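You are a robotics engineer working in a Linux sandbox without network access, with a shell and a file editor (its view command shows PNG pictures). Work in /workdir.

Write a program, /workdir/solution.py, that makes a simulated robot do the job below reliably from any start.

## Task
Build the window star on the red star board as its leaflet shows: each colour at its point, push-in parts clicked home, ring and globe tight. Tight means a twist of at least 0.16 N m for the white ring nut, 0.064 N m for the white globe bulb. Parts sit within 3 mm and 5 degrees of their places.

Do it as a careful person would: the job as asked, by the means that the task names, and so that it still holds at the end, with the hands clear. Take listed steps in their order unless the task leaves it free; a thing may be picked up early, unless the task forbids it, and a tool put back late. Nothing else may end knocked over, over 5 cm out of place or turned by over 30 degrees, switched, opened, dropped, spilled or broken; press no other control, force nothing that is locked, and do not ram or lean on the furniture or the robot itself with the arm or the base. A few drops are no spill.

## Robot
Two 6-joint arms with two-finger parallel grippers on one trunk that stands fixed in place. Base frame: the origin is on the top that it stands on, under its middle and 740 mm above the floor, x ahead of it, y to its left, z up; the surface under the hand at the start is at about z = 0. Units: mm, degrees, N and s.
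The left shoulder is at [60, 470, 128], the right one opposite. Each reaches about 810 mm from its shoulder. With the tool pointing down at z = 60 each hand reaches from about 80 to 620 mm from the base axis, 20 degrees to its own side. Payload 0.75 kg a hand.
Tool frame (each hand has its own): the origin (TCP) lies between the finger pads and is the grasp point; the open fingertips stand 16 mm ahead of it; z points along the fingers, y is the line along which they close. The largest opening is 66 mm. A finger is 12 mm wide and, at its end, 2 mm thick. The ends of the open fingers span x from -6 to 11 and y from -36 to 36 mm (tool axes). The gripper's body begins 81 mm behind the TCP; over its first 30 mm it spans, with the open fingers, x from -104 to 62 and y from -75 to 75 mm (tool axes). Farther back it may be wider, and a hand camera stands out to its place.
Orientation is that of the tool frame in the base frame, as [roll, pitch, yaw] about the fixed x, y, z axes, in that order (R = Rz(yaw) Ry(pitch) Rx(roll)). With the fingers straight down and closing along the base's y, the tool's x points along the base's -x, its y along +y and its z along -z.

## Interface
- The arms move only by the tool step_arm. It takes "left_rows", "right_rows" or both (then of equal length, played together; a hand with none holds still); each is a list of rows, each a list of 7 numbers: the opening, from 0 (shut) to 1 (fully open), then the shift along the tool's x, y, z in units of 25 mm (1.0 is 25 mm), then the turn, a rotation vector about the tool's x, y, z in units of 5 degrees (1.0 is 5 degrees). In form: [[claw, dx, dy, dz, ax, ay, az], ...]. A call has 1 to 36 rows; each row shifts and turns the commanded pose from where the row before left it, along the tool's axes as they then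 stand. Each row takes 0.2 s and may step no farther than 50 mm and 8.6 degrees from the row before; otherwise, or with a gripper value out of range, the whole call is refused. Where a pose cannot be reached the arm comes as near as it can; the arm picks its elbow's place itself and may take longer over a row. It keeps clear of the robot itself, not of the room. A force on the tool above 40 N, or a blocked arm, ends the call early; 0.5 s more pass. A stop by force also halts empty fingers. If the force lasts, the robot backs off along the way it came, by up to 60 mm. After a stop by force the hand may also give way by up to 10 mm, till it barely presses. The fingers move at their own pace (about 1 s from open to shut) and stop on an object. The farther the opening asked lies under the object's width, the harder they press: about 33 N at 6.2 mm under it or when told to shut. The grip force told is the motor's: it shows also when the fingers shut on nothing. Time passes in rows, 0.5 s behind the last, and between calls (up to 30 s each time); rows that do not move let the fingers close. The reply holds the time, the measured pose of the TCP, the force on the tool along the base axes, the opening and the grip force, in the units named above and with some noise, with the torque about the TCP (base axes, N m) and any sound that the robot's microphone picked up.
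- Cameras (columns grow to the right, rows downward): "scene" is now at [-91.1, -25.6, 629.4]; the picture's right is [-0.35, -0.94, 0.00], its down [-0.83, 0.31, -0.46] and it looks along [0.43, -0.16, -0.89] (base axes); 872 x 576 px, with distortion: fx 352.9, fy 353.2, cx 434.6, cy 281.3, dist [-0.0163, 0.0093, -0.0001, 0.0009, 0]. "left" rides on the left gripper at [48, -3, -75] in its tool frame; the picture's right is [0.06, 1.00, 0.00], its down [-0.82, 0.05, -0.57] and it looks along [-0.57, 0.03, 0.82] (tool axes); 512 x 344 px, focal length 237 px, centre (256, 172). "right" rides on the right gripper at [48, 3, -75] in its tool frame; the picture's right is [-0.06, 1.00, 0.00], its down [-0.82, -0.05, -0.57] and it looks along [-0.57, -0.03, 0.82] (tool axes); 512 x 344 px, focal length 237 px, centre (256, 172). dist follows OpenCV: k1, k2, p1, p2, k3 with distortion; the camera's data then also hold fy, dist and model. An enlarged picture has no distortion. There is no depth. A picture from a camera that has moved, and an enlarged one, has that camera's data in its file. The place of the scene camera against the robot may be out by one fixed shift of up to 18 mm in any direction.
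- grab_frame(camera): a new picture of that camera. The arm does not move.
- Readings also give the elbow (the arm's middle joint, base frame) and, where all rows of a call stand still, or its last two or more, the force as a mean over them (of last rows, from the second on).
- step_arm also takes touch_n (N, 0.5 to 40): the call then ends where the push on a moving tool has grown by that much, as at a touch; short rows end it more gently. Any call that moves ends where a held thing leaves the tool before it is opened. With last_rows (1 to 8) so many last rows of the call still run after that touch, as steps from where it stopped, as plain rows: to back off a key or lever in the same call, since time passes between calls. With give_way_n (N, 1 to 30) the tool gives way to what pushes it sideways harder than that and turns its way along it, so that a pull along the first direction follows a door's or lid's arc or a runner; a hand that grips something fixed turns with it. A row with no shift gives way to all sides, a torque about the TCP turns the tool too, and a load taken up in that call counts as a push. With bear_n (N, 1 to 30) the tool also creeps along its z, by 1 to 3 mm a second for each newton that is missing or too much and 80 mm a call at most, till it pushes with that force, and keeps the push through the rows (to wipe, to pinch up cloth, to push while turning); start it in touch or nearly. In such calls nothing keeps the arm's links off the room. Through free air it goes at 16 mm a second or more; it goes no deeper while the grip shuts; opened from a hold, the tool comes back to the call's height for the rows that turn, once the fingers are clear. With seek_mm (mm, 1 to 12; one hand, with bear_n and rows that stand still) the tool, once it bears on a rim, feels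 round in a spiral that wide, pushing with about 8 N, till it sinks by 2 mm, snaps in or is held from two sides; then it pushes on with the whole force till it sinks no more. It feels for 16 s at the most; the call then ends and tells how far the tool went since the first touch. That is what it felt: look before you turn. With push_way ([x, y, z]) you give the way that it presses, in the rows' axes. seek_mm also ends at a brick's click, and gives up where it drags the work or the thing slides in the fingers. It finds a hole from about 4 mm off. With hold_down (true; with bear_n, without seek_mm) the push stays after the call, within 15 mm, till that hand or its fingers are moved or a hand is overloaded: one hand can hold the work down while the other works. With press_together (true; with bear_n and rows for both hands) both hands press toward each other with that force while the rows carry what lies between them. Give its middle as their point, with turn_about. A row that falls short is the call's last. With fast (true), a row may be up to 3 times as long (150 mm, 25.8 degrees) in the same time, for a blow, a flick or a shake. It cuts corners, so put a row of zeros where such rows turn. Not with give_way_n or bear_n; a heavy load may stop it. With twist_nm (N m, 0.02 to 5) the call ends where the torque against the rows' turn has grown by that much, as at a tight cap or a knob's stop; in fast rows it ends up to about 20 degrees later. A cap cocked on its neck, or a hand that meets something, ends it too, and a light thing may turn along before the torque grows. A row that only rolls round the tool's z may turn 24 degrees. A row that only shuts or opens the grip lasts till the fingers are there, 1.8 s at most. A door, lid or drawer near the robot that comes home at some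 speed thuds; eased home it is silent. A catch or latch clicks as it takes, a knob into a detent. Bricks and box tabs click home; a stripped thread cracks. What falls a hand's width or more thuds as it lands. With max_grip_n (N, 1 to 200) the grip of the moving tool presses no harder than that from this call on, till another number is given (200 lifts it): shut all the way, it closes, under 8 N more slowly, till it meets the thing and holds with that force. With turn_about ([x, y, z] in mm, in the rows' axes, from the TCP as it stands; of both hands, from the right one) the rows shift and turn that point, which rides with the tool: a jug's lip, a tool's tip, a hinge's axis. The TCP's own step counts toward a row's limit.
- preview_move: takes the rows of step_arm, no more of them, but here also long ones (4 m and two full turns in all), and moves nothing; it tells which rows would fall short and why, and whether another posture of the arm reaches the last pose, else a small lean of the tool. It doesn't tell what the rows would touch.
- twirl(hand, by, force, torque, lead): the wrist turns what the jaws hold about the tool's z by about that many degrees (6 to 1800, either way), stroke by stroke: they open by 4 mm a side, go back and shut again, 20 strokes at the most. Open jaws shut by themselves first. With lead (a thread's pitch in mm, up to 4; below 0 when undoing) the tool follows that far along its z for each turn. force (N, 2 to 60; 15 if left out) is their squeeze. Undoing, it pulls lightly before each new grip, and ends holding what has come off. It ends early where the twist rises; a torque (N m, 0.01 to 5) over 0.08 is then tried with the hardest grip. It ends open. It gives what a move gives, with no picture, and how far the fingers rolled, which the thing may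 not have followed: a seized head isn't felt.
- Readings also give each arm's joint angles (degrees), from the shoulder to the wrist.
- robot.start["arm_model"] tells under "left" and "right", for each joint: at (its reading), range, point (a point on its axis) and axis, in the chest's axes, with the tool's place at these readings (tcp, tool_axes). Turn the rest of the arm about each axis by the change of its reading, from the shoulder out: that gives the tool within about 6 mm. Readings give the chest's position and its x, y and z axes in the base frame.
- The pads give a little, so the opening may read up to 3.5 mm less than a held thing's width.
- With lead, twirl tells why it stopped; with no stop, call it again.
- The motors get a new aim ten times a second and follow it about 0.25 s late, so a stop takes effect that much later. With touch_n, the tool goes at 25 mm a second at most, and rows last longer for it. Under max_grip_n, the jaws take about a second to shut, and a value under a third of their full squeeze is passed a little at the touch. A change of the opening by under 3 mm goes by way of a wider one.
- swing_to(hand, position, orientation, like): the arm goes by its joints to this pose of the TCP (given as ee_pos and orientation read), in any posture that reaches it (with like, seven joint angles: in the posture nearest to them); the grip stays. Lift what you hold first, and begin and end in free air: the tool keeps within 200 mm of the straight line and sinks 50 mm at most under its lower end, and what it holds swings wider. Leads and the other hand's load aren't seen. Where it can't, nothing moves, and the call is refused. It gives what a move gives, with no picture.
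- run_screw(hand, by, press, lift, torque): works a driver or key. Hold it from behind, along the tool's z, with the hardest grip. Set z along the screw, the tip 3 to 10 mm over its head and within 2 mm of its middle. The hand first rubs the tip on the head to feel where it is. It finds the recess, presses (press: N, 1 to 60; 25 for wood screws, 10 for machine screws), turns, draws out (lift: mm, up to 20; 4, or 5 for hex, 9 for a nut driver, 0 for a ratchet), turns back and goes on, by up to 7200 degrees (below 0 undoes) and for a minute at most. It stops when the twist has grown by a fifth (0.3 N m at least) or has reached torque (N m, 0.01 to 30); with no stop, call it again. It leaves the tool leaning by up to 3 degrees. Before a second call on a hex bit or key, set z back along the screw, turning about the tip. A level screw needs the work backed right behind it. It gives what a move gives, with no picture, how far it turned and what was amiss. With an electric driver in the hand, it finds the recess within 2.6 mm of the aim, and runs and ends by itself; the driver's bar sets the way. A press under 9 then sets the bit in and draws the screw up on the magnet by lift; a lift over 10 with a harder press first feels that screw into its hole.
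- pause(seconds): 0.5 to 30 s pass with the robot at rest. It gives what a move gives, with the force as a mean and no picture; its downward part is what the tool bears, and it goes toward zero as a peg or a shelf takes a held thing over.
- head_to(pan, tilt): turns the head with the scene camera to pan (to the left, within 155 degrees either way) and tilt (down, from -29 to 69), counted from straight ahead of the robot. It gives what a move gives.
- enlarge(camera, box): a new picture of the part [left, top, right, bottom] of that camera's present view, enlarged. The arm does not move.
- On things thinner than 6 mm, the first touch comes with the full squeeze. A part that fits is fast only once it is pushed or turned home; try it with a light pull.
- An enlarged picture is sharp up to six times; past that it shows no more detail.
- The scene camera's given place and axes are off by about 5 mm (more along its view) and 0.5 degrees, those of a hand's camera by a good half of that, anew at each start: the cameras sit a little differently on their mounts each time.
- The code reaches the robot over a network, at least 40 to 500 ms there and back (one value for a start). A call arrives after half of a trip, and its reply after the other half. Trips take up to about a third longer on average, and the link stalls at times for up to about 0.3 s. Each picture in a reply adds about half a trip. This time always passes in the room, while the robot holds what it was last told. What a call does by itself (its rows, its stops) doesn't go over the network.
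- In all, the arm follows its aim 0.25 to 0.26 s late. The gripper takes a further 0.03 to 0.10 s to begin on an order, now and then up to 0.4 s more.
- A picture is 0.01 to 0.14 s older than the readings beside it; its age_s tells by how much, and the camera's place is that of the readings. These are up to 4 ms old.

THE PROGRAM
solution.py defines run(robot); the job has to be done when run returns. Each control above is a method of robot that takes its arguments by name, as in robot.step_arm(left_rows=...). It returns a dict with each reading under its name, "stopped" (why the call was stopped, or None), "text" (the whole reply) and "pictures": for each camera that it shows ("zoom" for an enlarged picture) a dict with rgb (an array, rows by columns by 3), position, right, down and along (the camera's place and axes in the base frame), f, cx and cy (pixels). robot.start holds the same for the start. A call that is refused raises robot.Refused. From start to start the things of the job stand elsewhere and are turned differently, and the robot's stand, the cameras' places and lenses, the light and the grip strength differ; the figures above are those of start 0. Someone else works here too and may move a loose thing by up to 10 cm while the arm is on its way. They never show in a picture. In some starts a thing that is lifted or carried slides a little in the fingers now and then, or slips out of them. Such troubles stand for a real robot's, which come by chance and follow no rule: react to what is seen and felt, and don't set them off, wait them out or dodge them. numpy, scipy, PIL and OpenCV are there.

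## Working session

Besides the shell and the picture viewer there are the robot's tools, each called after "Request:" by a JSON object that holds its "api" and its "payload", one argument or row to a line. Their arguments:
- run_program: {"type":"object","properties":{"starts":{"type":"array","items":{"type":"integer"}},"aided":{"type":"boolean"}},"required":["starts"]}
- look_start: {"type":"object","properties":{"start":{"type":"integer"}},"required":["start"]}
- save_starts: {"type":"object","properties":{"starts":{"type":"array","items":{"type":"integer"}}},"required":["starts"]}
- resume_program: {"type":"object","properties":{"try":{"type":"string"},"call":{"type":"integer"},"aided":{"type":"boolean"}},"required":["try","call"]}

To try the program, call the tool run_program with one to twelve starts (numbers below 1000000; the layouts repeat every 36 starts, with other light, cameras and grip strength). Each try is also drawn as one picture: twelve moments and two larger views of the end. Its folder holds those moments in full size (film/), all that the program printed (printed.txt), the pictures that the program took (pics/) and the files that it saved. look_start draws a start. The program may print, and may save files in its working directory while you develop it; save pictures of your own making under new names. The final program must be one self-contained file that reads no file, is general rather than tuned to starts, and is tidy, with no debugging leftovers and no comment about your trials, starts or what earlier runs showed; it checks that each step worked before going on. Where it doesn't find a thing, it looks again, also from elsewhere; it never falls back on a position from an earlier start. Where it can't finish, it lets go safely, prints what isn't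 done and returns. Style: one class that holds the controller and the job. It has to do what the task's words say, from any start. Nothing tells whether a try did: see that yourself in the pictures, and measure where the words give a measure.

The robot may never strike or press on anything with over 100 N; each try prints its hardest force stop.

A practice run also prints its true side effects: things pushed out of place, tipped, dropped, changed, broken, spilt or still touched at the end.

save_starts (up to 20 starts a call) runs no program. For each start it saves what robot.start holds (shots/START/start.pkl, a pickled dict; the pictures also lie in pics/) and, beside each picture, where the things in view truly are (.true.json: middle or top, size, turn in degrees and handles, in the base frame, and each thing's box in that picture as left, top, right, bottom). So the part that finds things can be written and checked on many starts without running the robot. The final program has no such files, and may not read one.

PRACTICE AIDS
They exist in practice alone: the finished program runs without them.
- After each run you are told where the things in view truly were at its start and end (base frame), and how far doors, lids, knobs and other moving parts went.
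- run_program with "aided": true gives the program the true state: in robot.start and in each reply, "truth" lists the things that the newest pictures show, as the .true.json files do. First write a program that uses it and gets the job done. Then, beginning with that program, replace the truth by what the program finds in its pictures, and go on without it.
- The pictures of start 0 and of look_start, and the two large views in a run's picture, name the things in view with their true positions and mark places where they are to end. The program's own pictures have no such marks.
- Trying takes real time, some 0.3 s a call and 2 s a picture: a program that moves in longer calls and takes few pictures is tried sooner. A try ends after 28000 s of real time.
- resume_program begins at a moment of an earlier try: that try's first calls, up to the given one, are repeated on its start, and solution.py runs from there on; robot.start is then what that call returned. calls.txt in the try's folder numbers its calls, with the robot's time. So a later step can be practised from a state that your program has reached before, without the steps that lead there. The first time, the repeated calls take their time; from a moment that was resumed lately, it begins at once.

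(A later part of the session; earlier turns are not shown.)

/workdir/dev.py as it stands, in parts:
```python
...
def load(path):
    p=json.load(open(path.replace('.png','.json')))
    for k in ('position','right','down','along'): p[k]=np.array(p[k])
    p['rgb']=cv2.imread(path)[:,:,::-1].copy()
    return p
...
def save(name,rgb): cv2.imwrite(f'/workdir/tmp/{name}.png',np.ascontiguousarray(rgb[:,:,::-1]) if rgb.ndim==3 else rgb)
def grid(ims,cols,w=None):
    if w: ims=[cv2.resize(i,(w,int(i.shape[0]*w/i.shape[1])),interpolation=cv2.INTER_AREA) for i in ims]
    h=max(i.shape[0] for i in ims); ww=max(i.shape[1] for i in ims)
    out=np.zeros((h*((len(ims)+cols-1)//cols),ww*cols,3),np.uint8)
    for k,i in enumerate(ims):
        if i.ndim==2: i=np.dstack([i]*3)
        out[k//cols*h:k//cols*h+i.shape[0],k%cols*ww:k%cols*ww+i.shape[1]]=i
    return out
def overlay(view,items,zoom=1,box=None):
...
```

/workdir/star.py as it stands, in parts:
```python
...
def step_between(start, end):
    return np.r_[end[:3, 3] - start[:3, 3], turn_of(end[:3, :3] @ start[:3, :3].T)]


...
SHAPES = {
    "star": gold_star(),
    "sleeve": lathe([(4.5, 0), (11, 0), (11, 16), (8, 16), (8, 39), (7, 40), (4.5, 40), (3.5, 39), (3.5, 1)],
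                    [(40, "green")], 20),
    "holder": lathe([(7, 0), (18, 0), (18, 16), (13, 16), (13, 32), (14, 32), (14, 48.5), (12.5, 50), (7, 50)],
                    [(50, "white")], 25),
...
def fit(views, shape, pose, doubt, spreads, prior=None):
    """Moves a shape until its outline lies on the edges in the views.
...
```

```bash
cd /workdir && ls runs/013_start*/v* | cut -d/ -f2- | tr '\n' ' '; cat > exp/prof.py <<'EOF'
import sys; sys.path[:0]=['/workdir']
from dev import *
import star as S
ims=[]
for pat in sys.argv[1:]:
  for f in sorted(glob.glob(f'runs/{pat}.pkl')):
    d=pickle.load(open(f,'rb')); k=f[:-4].split('_')[-1]; v=d['view']; v['rgb']=v['rgb'].astype(np.float32); sh=S.SHAPES[k]
    r=S.fit([v],sh,d['pose'],[4,4,1,.1,.1,.01],[3,2,1,.5,.3]); print(f,S.step_between(d['pose'],r['pose'])[:3],round(r['share'],2))
    v['rgb']=255*(v['rgb']/210)**(.5 if k=='sleeve' else .9)
    ims.append(overlay(v,[(sh,r['pose'])],box=(r['pose'][:3,3],max(sh['high'],sh['radius'])+6,580)))
save('a',grid(ims,3))
EOF
python exp/prof.py '013_start0/*holder' '013_start0/*sleeve'
```

```text
013_start0/v0021_side_holder.pkl 013_start0/v0023_side_holder.pkl 013_start0/v0025_side_holder.pkl 013_start0/v0027_side_sleeve.pkl 013_start0/v0029_side_sleeve.pkl 013_start0/v0031_side_sleeve.pkl 013_start0/v0033_side_nut.pkl 013_start0/v0035_side_nut.pkl 013_start0/v0037_side_nut.pkl 013_start0/v0039_side_cup.pkl 013_start0/v0041_side_cup.pkl 013_start0/v0043_side_cup.pkl 013_start0/v0045_side_cup.pkl 013_start0/v0047_side_globe.pkl 013_start0/v0049_side_globe.pkl 013_start0/v0051_side_globe.pkl 013_start0/v0053_side_yellow.pkl 013_start0/v0055_side_yellow.pkl 013_start0/v0057_side_yellow.pkl 013_start0/v0059_side_red.pkl 013_start0/v0061_side_red.pkl 013_start0/v0063_side_red.pkl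 013_start0/v0066_pin.pkl 013_start0/v0069_pin.pkl 013_start0/v0072_pin.pkl 013_start3/v0021_side_holder.pkl 013_start3/v0023_side_holder.pkl 013_start3/v0025_side_holder.pkl 013_start3/v0027_side_sleeve.pkl 013_start3/v0029_side_sleeve.pkl 013_start3/v0031_side_sleeve.pkl 013_start3/v0033_side_nut.pkl 013_start3/v0035_side_nut.pkl 013_start3/v0037_side_nut.pkl 013_start3/v0039_side_nut.pkl 013_start3/v0041_side_cup.pkl 013_start3/v0043_side_cup.pkl 013_start3/v0045_side_cup.pkl 013_start3/v0047_side_cup.pkl 013_start3/v0049_side_globe.pkl 013_start3/v0051_side_globe.pkl 013_start3/v0053_side_globe.pkl 013_start3/v0055_side_yellow.pkl 013_start3/v0057_side_yellow.pkl 013_start3/v0059_side_yellow.pkl 013_start3/v0061_side_red.pkl 013_start3/v0063_side_red.pkl 013_start3/v0065_side_red.pkl 013_start3/v0068_pin.pkl 013_start3/v0071_pin.pkl 013_start3/v0074_pin.pkl runs/013_start0/v0021_side_holder.pkl [ 8.62 -3.19  1.46] 0.43
runs/013_start0/v0023_side_holder.pkl [-1.82 -0.76  3.25] 0.32
runs/013_start0/v0025_side_holder.pkl [-0.71  0.73  1.76] 0.31
runs/013_start0/v0027_side_sleeve.pkl [-1.7  -0.47 -1.13] 0.57
runs/013_start0/v0029_side_sleeve.pkl [-6.16 -3.75  0.03] 0.03
runs/013_start0/v0031_side_sleeve.pkl [-0.25  0.27 -0.78] 0.46
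```

View /workdir/tmp/a.png

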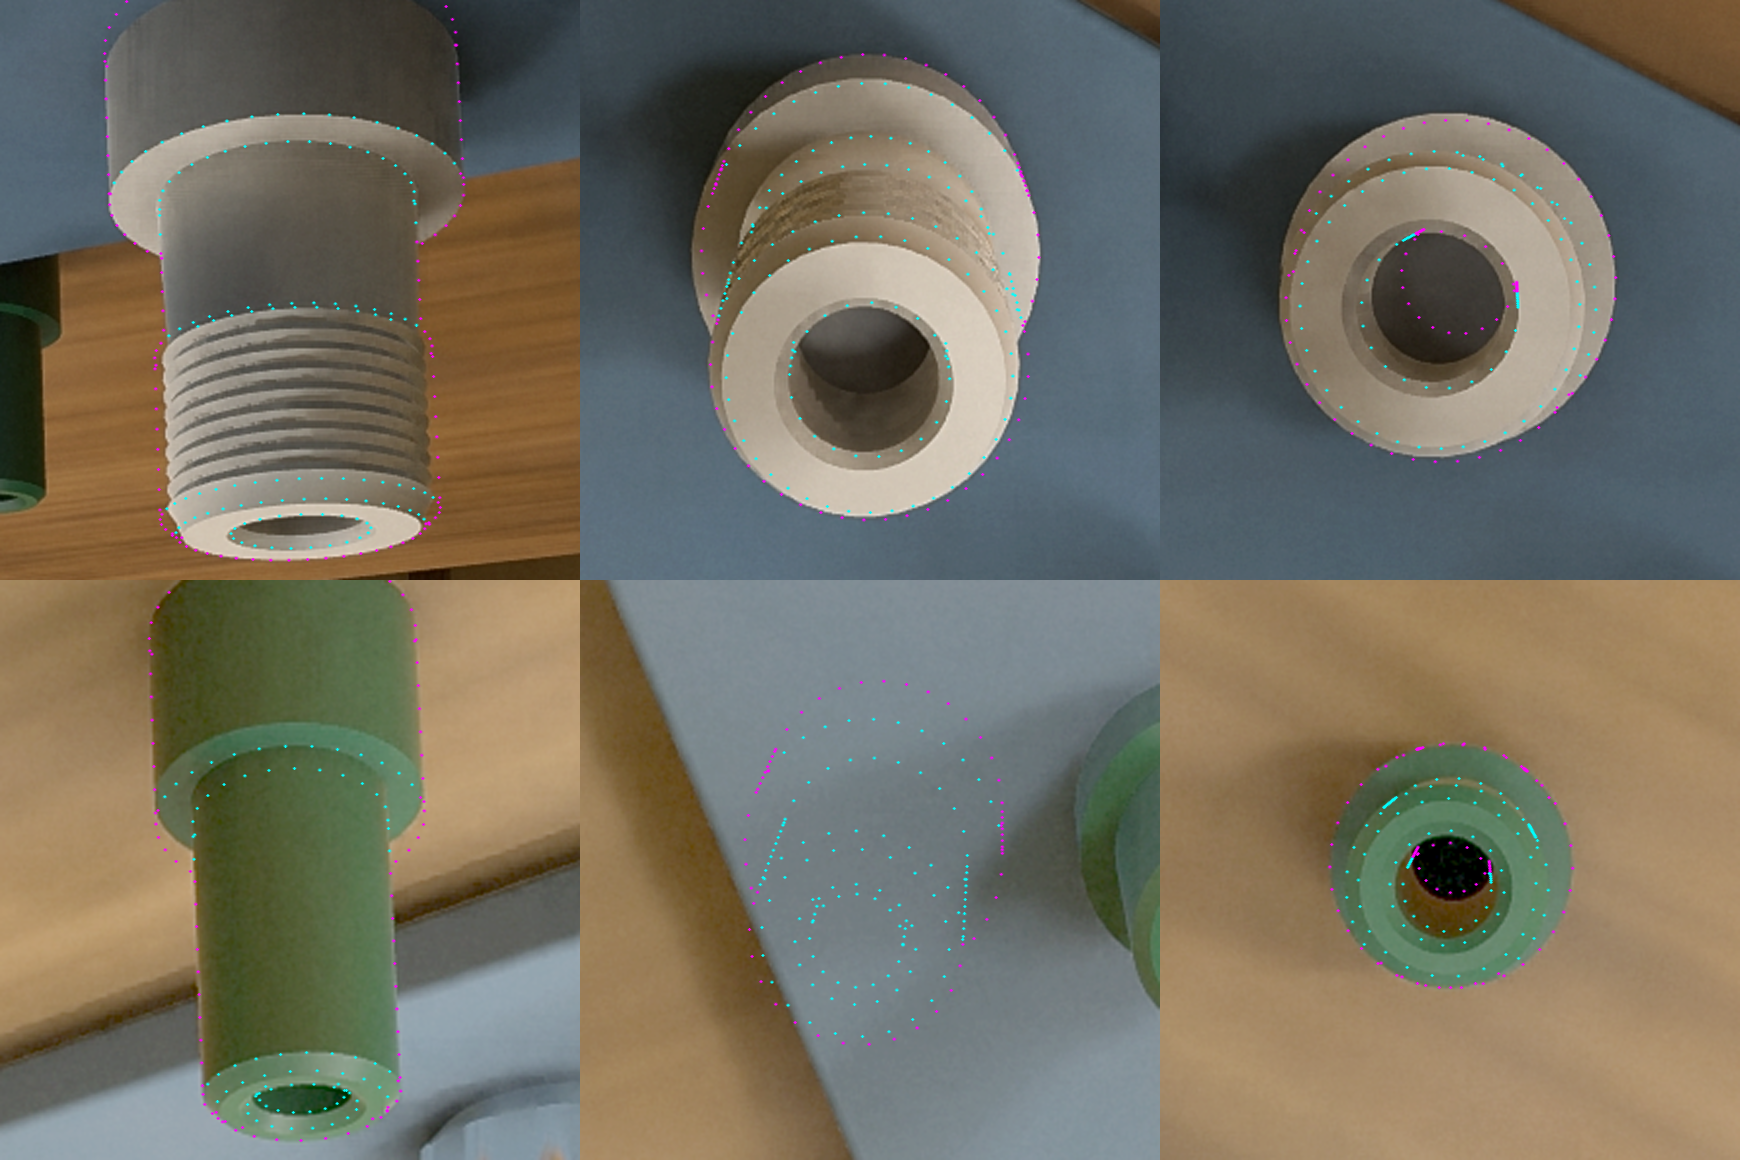

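```bash
cd /workdir && sed -i 's/+6,580/+7,430/; s/grid(ims,3)/grid(ims,4)/' exp/prof.py && python exp/prof.py '013_start3/v003[35]*' '013_start3/v004[13]*' '013_start0/v004[79]*' '013_start3/v005[57]*' >/dev/null; python - <<'EOF'
from dev import *
a=cv2.imread('tmp/a.png')[:,:,::-1]
b=np.hstack([pickle.load(open(f,'rb'))['view']['rgb'] for f in sorted(glob.glob('runs/013_start3/*pin.pkl'))])
save('a',np.vstack([a,cv2.resize(b,(a.shape[1],385))]))
EOF
```

```text
(no output)
```

View /workdir/tmp/a.png

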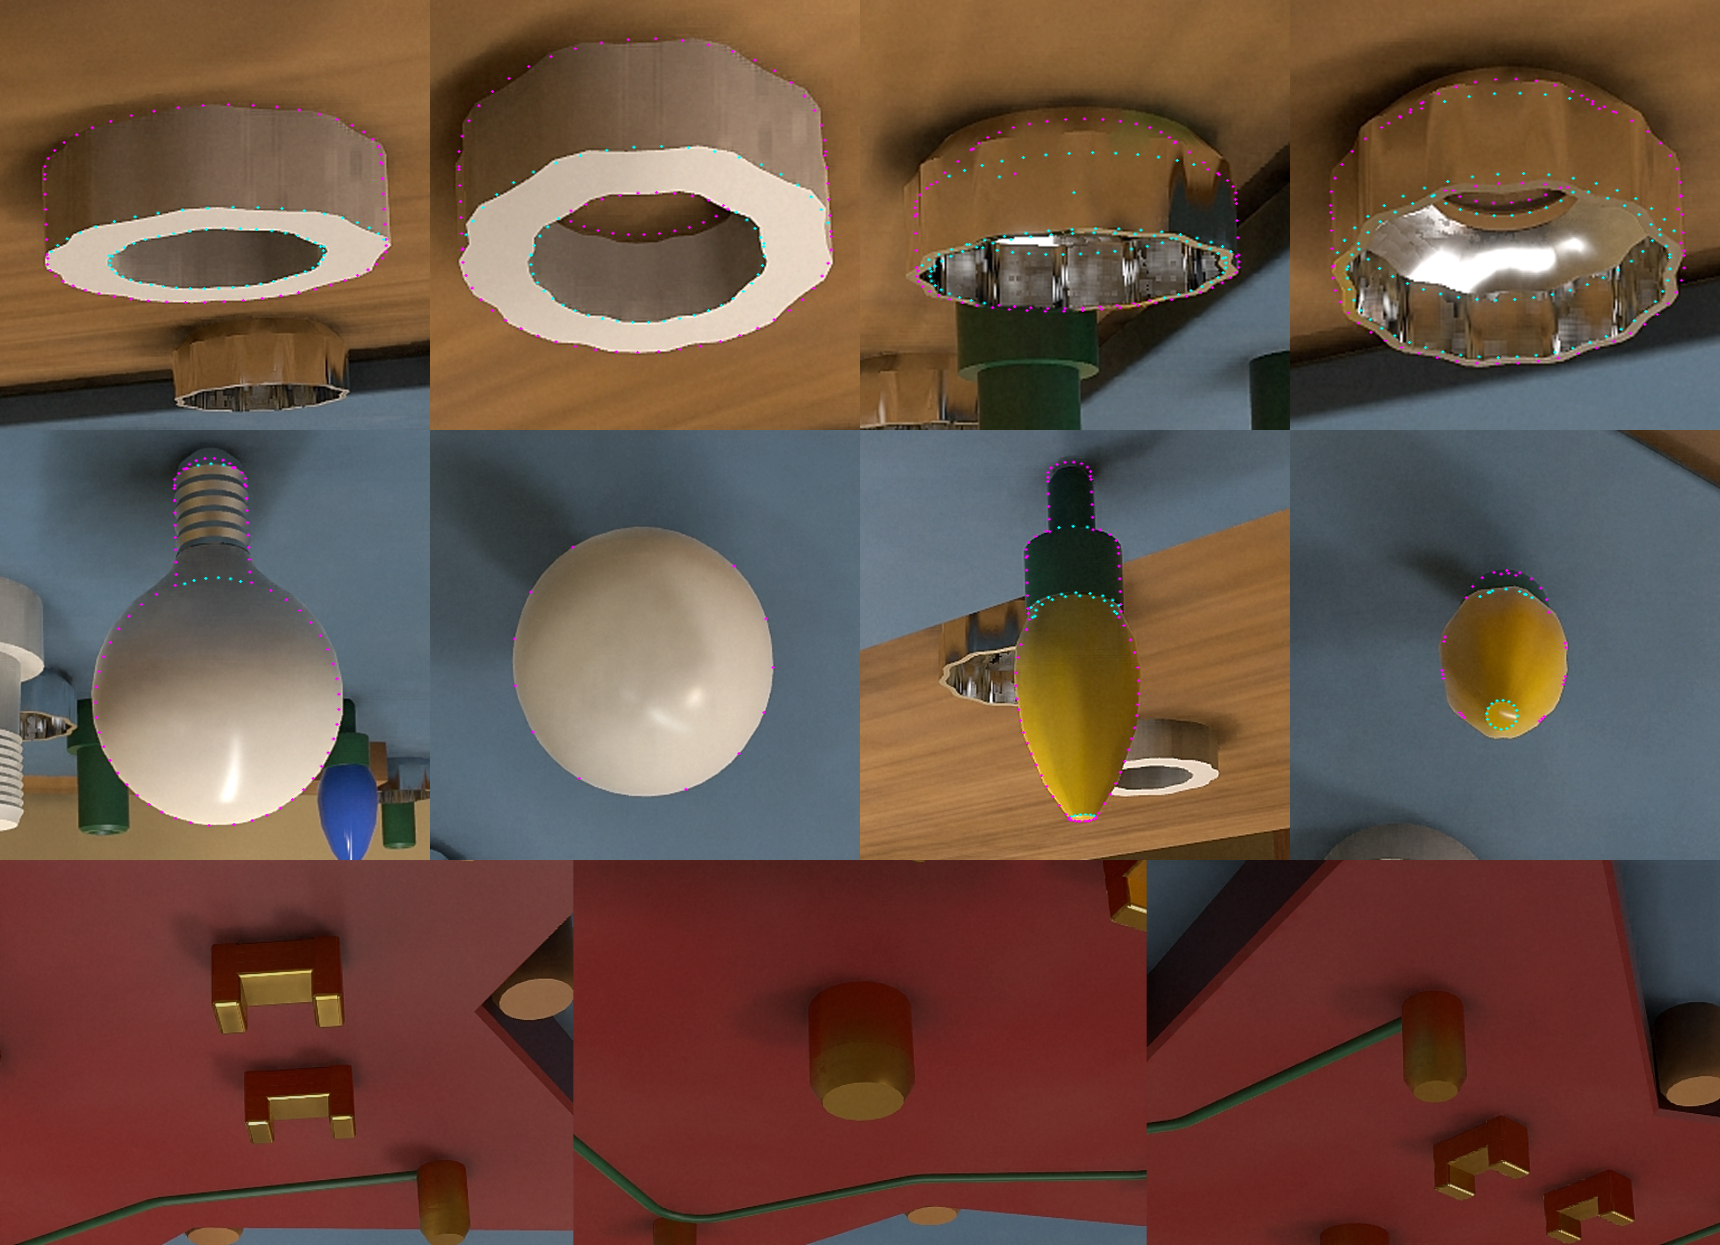

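```bash
cd /workdir && ls && wc -l src/*.py exp/*.py dev.py && cat mk.sh
```

```text
dev.py
exp
mk.sh
pics
runs
shots
solution.py
src
star.py
start0
tmp
  212 src/a_head.py
  105 src/b_shapes.py
   80 src/c_kit.py
  174 src/d_fit.py
  163 src/f_plan.py
  248 src/g_control.py
   43 exp/base.py
   47 exp/cal1.py
   23 exp/devtail.py
   29 exp/e1.py
   20 exp/e2.py
   29 exp/e3.py
   28 exp/e4.py
   20 exp/e5.py
   77 exp/e6.py
    9 exp/e6a.py
   18 exp/e7.py
   38 exp/fing.py
   67 exp/fit1.py
   19 exp/geo1.py
   27 exp/geo2.py
    9 exp/kin.py
   11 exp/prof.py
   17 exp/stiff.py
   78 dev.py
 1591 total
#!/bin/bash
cd /workdir; cat src/*.py exp/devtail.py > star.py; if [ -n "$1" ]; then cat star.py "$@" > solution.py; fi
```

```bash
cd /workdir && cat src/a_head.py src/b_shapes.py src/c_kit.py
```

```text
"""Builds the window star on the red star board.

The head camera finds the board and the parts. Each arm is then calibrated against the board with
its hand camera. Every part is looked at before it is gripped, measured in the fingers, set on its
place and looked at again. Lengths are in mm, angles in degrees, poses are 4 x 4 matrices.
"""
import itertools
import math

import cv2
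import numpy as np
from scipy.ndimage import gaussian_filter1d

cv2.setNumThreads(1)

X, Y, Z = np.eye(3)

# ---------------------------------------------------------------- poses


def unit(vector):
    vector = np.asarray(vector, float)
    return vector / (np.linalg.norm(vector, axis=-1, keepdims=True) + 1e-12)


def turn(vector):
    """The rotation matrix of a rotation vector."""
    return cv2.Rodrigues(np.radians(np.asarray(vector, float)))[0]


def turn_of(rotation):
    """The rotation vector of a rotation matrix."""
    return np.degrees(cv2.Rodrigues(np.ascontiguousarray(rotation[:3, :3]))[0].ravel())


def pose_of(position=(0, 0, 0), rotation=np.eye(3)):
    pose = np.eye(4)
    pose[:3, :3], pose[:3, 3] = rotation, position
    return pose


def inverse(pose):
    return pose_of(-pose[:3, :3].T @ pose[:3, 3], pose[:3, :3].T)


def carry(pose, points):
    return np.asarray(points, float) @ pose[:3, :3].T + pose[:3, 3]


def shifted(pose, shift):
    return pose_of(pose[:3, 3] + shift, pose[:3, :3])


def moved(pose, step):
    """The pose shifted by step[:3] and turned about its own origin by step[3:], in outer axes."""
    return pose_of(pose[:3, 3] + step[:3], turn(step[3:]) @ pose[:3, :3])


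def step_between(start, end):
    return np.r_[end[:3, 3] - start[:3, 3], turn_of(end[:3, :3] @ start[:3, :3].T)]


def angle_between(first, second):
    return math.degrees(math.acos(np.clip(unit(first) @ unit(second), -1, 1)))


def lean(first, second):
    """The smallest rotation that takes one direction to another."""
    axis = np.cross(first, second)
    if np.linalg.norm(axis) < 1e-9:
        axis = np.cross(first, X if abs(first[0]) < 0.9 else Y)
    return turn(unit(axis) * angle_between(first, second))


def axis_pose(centre, axis):
    """A pose with its z along this axis and its y level."""
    return pose_of(centre, turn(Z * bearing(axis)) @ turn(Y * angle_between(Z, axis)))


def heading(degrees):
    return np.array([math.cos(math.radians(degrees)), math.sin(math.radians(degrees)), 0.0])


def bearing(vector):
    return math.degrees(math.atan2(vector[1], vector[0]))


def wrapped(degrees, period=360):
    return (degrees + period / 2) % period - period / 2


# ---------------------------------------------------------------- arms

SIDE = {"right": 1, "left": -1}
DOWN = np.diag([-1.0, 1.0, -1.0])
FULL_OPENING = 66.0
CAMERA_MOUNT = np.array([47.6, 2.8, -75.5])
# A joint rests short of its aim by its slack, give or take its friction.
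USUAL_SLACK = np.array([0.0, -0.7, 0.2, 0.2, -0.4, 0.0])
FRICTION = np.array([0.17, 0.7, 0.38, 0.0, 0.0, 0.1])
# Six joint offsets, three sags, the shift of the arm's base, the shift and the turn of its camera.
ERROR_DOUBT = np.array([1, 0.4, 0.4, 2, 2, 3, 0.5, 0.5, 0.5, 12, 12, 3, 3, 3, 3, 0.3, 0.3, 0.3])


def arm_geometry(start, hand):
    """Link lengths and joint ranges, taken from the robot's own model."""
    model = start["arm_model"][hand]
    points = np.array(model["point"]) + np.round(start["chest position"])
    shoulder, elbow, wrist = points[1], points[3], points[5]
    outward = heading(SIDE[hand] * model["at"][0])
    upper = elbow - shoulder
    return {
        "side": SIDE[hand],
        "shoulder": shoulder,
        "upper": np.linalg.norm(upper),
        "crook": math.degrees(math.atan2(upper @ outward, upper[2])) - model["at"][1],
        "fore": np.linalg.norm(wrist - elbow),
        "hand": np.linalg.norm(np.array(model["tcp"]) - model["point"][5]),
        "range": np.delete(np.array(model["range"]), 2, axis=0),
    }


def forward(arm, joints):
    """The tool's pose at these joint angles."""
    waist = turn(Z * arm["side"] * joints[0])
    elbow = arm["shoulder"] + waist @ turn(Y * (joints[1] + arm["crook"])) @ Z * arm["upper"]
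    fore = waist @ turn(Y * (joints[1] + joints[2]))
    tool = fore @ turn(Z * arm["side"] * joints[3]) @ turn(Y * joints[4]) @ turn(Z * arm["side"] * joints[5])
    return pose_of(elbow + fore[:, 2] * arm["fore"] + tool[:, 2] * arm["hand"], tool)


def backward(arm, tool):
    """The joint angles, elbow up, for a pose of the tool; None beyond the arm's length."""
    wrist = tool[:3, 3] - tool[:3, 2] * arm["hand"] - arm["shoulder"]
    out, upper, fore = math.hypot(wrist[0], wrist[1]), arm["upper"], arm["fore"]
    cosine = (out ** 2 + wrist[2] ** 2 - upper ** 2 - fore ** 2) / (2 * upper * fore)
    if abs(cosine) >= 1:
        return None
    bend = math.acos(cosine)
    rise = math.atan2(out, wrist[2]) - math.atan2(fore * math.sin(bend), upper + fore * cosine)
    waist = bearing(wrist)
    rest = (turn(Z * waist) @ turn(Y * math.degrees(rise + bend))).T @ tool[:3, :3]
    return np.array([
        arm["side"] * waist,
        math.degrees(rise) - arm["crook"],
        math.degrees(bend) + arm["crook"],
        arm["side"] * bearing(rest[:, 2]),
        math.degrees(math.acos(np.clip(rest[2, 2], -1, 1))),
        arm["side"] * math.degrees(math.atan2(rest[2, 1], -rest[2, 0])),
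    ])


def new_arm(start, hand):
    """An arm with its calibration (`errors`), its last reading and the pose that it was last told (`aim`)."""
    arm, read = arm_geometry(start, hand), read_pose(start, hand)
    camera = picture_pose(start["pictures"][hand])
    mount = pose_of(CAMERA_MOUNT * [1, SIDE[hand], 1], read[:3, :3].T @ camera[:3, :3])
    arm.update(read=read, mount=mount, camera_shift=(camera - read @ mount)[:3, 3], errors=np.zeros(len(ERROR_DOUBT)),
               sightings=[], slack=USUAL_SLACK.copy(), lead=np.zeros(6), opening=FULL_OPENING, part=None, held=None)
    arm["aim"] = forward(arm, backward(arm, read) + USUAL_SLACK)
    return arm


def read_pose(reading, hand):
    roll, pitch, yaw = reading[f"{hand}_orientation"]
    return pose_of(reading[f"{hand}_ee_pos"], turn(Z * yaw) @ turn(Y * pitch) @ turn(X * roll))


def joint_errors(joints, errors):
    """What the joints truly stand beyond their readings: fixed offsets and sag under the arm's weight."""
    upper, fore, hand = np.sin(np.radians([joints[1], joints[1] + joints[2], joints[1] + joints[2] + joints[4]]))
    return errors[:6] + [0, errors[6] * upper, errors[7] * (fore - 1), 0, errors[8] * hand, 0]


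def tool_at(arm, joints, errors=None):
    """Where the tool truly is when the joints read so."""
    errors = arm["errors"] if errors is None else errors
    return shifted(forward(arm, joints + joint_errors(joints, errors)), errors[9:12])


def joints_for(arm, tool):
    """What the joints read when the tool truly is there; None out of reach."""
    joints = backward(arm, shifted(tool, -arm["errors"][9:12]))
    if joints is None:
        return None
    return joints - joint_errors(joints - arm["errors"][:6], arm["errors"])


def true_mount(arm, errors=None):
    return moved(arm["mount"], (arm["errors"] if errors is None else errors)[12:])


def calibrate(arm, board):
    """Fits the arm's errors to all that its camera has seen of the board and of its own fingers."""
    def miss(sighting, errors):
        seen = true_mount(arm, errors) @ sighting["seen"]
        if sighting["joints"] is None:
            return step_between(np.eye(4), seen)
        return step_between(board, tool_at(arm, sighting["joints"], errors) @ seen)

    errors = arm["errors"]
    stiffness, pull = np.diag(ERROR_DOUBT ** -2), -errors * ERROR_DOUBT ** -2
    for sighting in arm["sightings"]:
        now = miss(sighting, errors)
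        if "jacobian" not in sighting or len(arm["sightings"]) < 12:
            sighting["jacobian"] = np.array([(miss(sighting, errors + step) - now) * 10
                                             for step in 0.1 * np.eye(len(errors))]).T
        weighted = sighting["jacobian"].T @ sighting["weight"]
        stiffness, pull = stiffness + weighted @ sighting["jacobian"], pull - weighted @ now
    arm["errors"] = errors + np.linalg.solve(stiffness, pull)


# ---------------------------------------------------------------- shapes


def lathe(profile, paint, centre, spacing=2.0):
    """A solid of revolution about z.

    profile runs anticlockwise round its cross-section as (radius, height); paint lists
    (up to this height, colour). The shape's origin lies at the height `centre`.
    """
    corners = np.array(profile, float) - [0, centre]
    sides = np.roll(corners, -1, axis=0) - corners
    normals = unit(np.c_[sides[:, 1], -sides[:, 0]])
    flanks, rims = [], []
    for index, (corner, side, normal) in enumerate(zip(corners, sides, normals)):
        count = max(1, round(np.linalg.norm(side) / spacing))
        if abs(normal[0]) > 0.05 and corner[0] + side[0] / 2 > 0:
            flanks += [[*(corner + side * (k + 0.5) / count), *normal] for k in range(count)]
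        if corner[0] > 1 and normal @ normals[index - 1] < 0.8:
            count = int(np.clip(math.tau * corner[0] / spacing, 16, 48))
            rims += [[*corner, *unit(normal + normals[index - 1]), math.tau * k / count] for k in range(count)]
    section = np.zeros((640, 320), np.uint8)
    both_halves = [np.round((corners * [way, 1] + [32, 64]) * 5).astype(np.int32) for way in (1, -1)]
    for half in both_halves:
        cv2.fillPoly(section, [half], 1)
    low, high, balls = corners[:, 1].min(), corners[:, 1].max(), []
    levels = np.linspace(low, high, math.ceil((high - low) / 8) + 1)
    for bottom, top in zip(levels, levels[1:]):
        slab = section[round((bottom + 64.3) * 5):round((top + 63.7) * 5)]
        radius, middle = np.flatnonzero(slab.any(axis=0))[-1] / 5 - 32, (bottom + top) / 2
        count = 1 if radius < 5 else math.ceil(radius)
        balls += [(*(heading(360 * k / count) * max(radius - 4.5, 0) + Z * middle), min(radius + 0.5, 5.2))
                  for k in range(count)]
    return {
        "balls": np.array(balls),
        "corners": corners,
        "flanks": np.array(flanks),
        "rims": np.array(rims),
        "section": cv2.erode(section, np.ones((3, 3)))[:, 160:].astype(bool),
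        "paint": [(top - centre, colour) for top, colour in paint],
        "low": low,
        "high": high,
        "radius": corners[:, 0].max(),
    }


def lathe_outline(shape, eye):
    """The edges of a solid of revolution that an eye sees: points, tangents, normals, colours."""
    radius, height, out, up = shape["flanks"].T
    cosine = (out * radius - up * (eye[2] - height)) / (out * max(math.hypot(eye[0], eye[1]), 1e-6))
    grazed = np.abs(cosine) < 0.98
    flanks, spread = shape["flanks"][grazed], np.arccos(cosine[grazed])
    towards = math.atan2(eye[1], eye[0])
    radius, height, out, up, angle = np.r_[np.c_[flanks, towards + spread], np.c_[flanks, towards - spread],
                                           shape["rims"]].T
    radial = np.c_[np.cos(angle), np.sin(angle), 0 * angle]
    points = radial * radius[:, None] + Z * height[:, None]
    normals = radial * out[:, None] + Z * up[:, None]
    rays = unit(eye - points)
    tangents = np.cross(Z, radial)
    tangents[:2 * len(flanks)] = np.cross(normals, rays)[:2 * len(flanks)]
    steps = np.r_[0.6:6:0.6, 6:60:1.5]
    probes = (points + 0.25 * normals)[:, None] + rays[:, None] * np.r_[steps, -steps][None, :, None]
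    solid = shape["section"][np.clip((probes[..., 2] + 64) * 5 + 0.5, 0, 639).astype(int),
                             np.clip(np.hypot(probes[..., 0], probes[..., 1]) * 5 + 0.5, 0, 159).astype(int)]
    seen = ~solid[:, :len(steps)].any(axis=1)
    tops, names = zip(*shape["paint"])
    colours = np.array(names, "U8")[np.minimum(np.searchsorted(tops, height), len(tops) - 1)]
    colours[solid[:, len(steps):].any(axis=1)] = "inner"
    return points[seen], tangents[seen], normals[seen], colours[seen]


def border(corners, height, colour, spacing, margin=5.0):
    """Edge samples round a level polygon whose corners run anticlockwise."""
    corners = np.c_[np.array(corners, float)[:, :2], np.full(len(corners), height)]
    samples = []
    for start, end in zip(corners, np.roll(corners, -1, axis=0)):
        length, along = np.linalg.norm(end - start), unit(end - start)
        for distance in np.linspace(margin, length - margin, max(2, int(length / spacing))):
            samples.append((start + along * distance, along, np.cross(along, Z), colour))
    return samples


def ring(centre, radius, colour, count, outward=1):
    """Edge samples round a level circle; the colour lies against the outward direction."""
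    rays = [heading(360 * k / count) for k in range(count)]
    return [(centre + ray * radius, np.cross(Z, ray), ray * outward, colour) for ray in rays]


def drawing(samples):
    """A shape given by fixed edge samples."""
    return {"edges": tuple(np.array(column) for column in zip(*samples))}


def outline(shape, eye):
    return shape["edges"] if "edges" in shape else lathe_outline(shape, eye)


def star_corners(outer, inner):
    return [heading(36 * k) * (inner if k % 2 else outer) for k in range(10)]


def box_corners(left, right, near, far):
    return [(near, right), (far, right), (far, left), (near, left)]


# ---------------------------------------------------------------- the kit
# The board's frame has its origin on the table under the centre pin and its x towards the hanger.

MAT_TOP = 11.0
BOARD_TOP = 23.0
MAT = box_corners(430, -450, -135.5, 161)
PINS = [heading(72 * k) * 72 for k in range(5)]
BOARD = drawing(border(star_corners(125, 62), BOARD_TOP, "board", 4))
BOARD_AND_MAT = drawing(border(star_corners(125, 62), BOARD_TOP, "board", 4) + border(MAT, MAT_TOP, "mat", 12))
BULB_COLOURS = ("yellow", "red", "blue", "orange", "purple")


def arc(radius, height, first, last, count):
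    return [(radius * math.cos(a), height + radius * math.sin(a)) for a in np.radians(np.linspace(first, last, count))]


def gold_star():
    """Its origin lies in the middle of its underside."""
    edges = border(star_corners(118, 58), 3, "gold", 4) + ring(Z * 16, 15, "any", 24, -1)
    for pin in PINS:
        edges += ring(pin + Z * 3, 9, "any", 12, -1)
    plate = [(*(point * share - Z * 1.5), 2.5) for point, *_ in border(star_corners(115, 56), 3, "gold", 12, 0)
             for share in ([1, 1, 1], [0.6, 0.6, 1])]
    collar = [(*(heading(30 * k) * 15 + Z * 10), 6.5) for k in range(12)]
    return {**drawing(edges), "balls": np.array(plate + collar), "low": 0.0, "high": 16.0, "radius": 118.0}


SHAPES = {
    "star": gold_star(),
    "sleeve": lathe([(4.5, 0), (11, 0), (11, 16), (8, 16), (8, 39), (7, 40), (4.5, 40), (3.5, 39), (3.5, 1)],
                    [(40, "green")], 20),
    "holder": lathe([(7, 0), (18, 0), (18, 16), (13, 16), (13, 32), (14, 32), (14, 48.5), (12.5, 50), (7, 50)],
                    [(50, "white")], 25),
    "nut": lathe([(14, 0), (22, 0), (22, 12), (14, 12)], [(12, "white")], 6),
    "globe": lathe([(0, 0), (4, 0), (6, 2), *arc(20, 40, -72, 90, 25)], [(20.5, "any"), (60, "white")], 30),
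    "cup": lathe([(9, 0), (12, 0), (18.5, 6), (18.5, 14), (17, 14), (17, 7), (9, 1.5)], [(14, "any")], 7),
    "fuse": lathe([(0, 0), (3.2, 0), (3.2, 6), (2.9, 6), (2.9, 26), (3.2, 26), (3.2, 32), (0, 32)], [(32, "any")], 16),
    **{colour: lathe([(0, 0), (3.3, 0), (3.3, 12), (7, 12), (7, 22), (6, 22), (8, 26), (9.1, 30), (9.2, 34),
                      (8.6, 39), (7, 44), (4.8, 49), (2, 53.3), (0, 54)], [(22.5, "green"), (54, colour)], 27)
       for colour in BULB_COLOURS},
}


def ramp(value, zero, one):
    return np.clip((value - zero) / (one - zero), 0, 1)


def colour_map(view, colour):
    """How much each pixel looks like a colour, from 0 to 1."""
    maps = view["maps"]
    if "chroma" not in maps:
        logs = np.log(cv2.GaussianBlur(view["rgb"], (0, 0), 0.8) + 4)
        maps["chroma"] = logs[..., 0] - logs[..., 1], logs[..., 2] - logs[..., 1], np.exp(logs.max(axis=2))
    if colour not in maps:
        red, blue, light = maps["chroma"]
        maps[colour] = {
            "mat": lambda: ramp(blue - red, 0.02, 0.22) * ramp(abs(red + blue + 0.07), 0.3, 0.15) * ramp(light, 35, 80),
            "board": lambda: ramp(red + blue, 0.02, 0.25) * ramp(blue, 0.3, 0.15) * ramp(light, 30, 110),
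            "gold": lambda: ramp(blue + 1.3 * red, -0.3, -0.6) * ramp(red, 0.05, 0.15) * ramp(light, 25, 70),
            "green": lambda: ramp(red + 0.5 * blue, -0.17, -0.35) * ramp(red, 0.22, 0.1) * ramp(blue, 0.12, 0.0),
            "white": lambda: ramp(red - blue, -0.12, 0.05) * ramp(red - blue, 0.75, 0.5) * ramp(light, 50, 75)
            * ramp(red + blue, 0.2, 0.08),
            "yellow": lambda: ramp(blue + 1.3 * red, -0.4, -0.9) * ramp(red, 0.1, 0.18) * ramp(red, 0.58, 0.48),
            "orange": lambda: ramp(red, 0.52, 0.68) * ramp(red, 1.2, 1.0) * ramp(blue, -0.5, -0.9),
            "red": lambda: ramp(red, 0.85, 1.2) * ramp(blue, -1.3, -1.0) * ramp(blue, 0.45, 0.25),
            "blue": lambda: ramp(blue, 0.22, 0.45) * ramp(red, 0.2, 0.0),
            "purple": lambda: ramp(blue, 0.15, 0.4) * ramp(red, 0.05, 0.3),
        }[colour]().astype(np.float32)
    return maps[colour]


def white_balance(rgb):
    """The channel gains that give the mat its usual colour; None where too little of it shows."""
    red, green, blue = cv2.split(cv2.GaussianBlur(rgb, (0, 0), 1).astype(np.float32) + 4)
    mat = (blue > 1.15 * red) & (green > 1.05 * red) & (blue > green) & (blue < 1.45 * green) & (green > 40)
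    if mat.sum() < 3000:
        return None
    return np.array([78, 96, 109]) / np.median(rgb[mat], axis=0)
```

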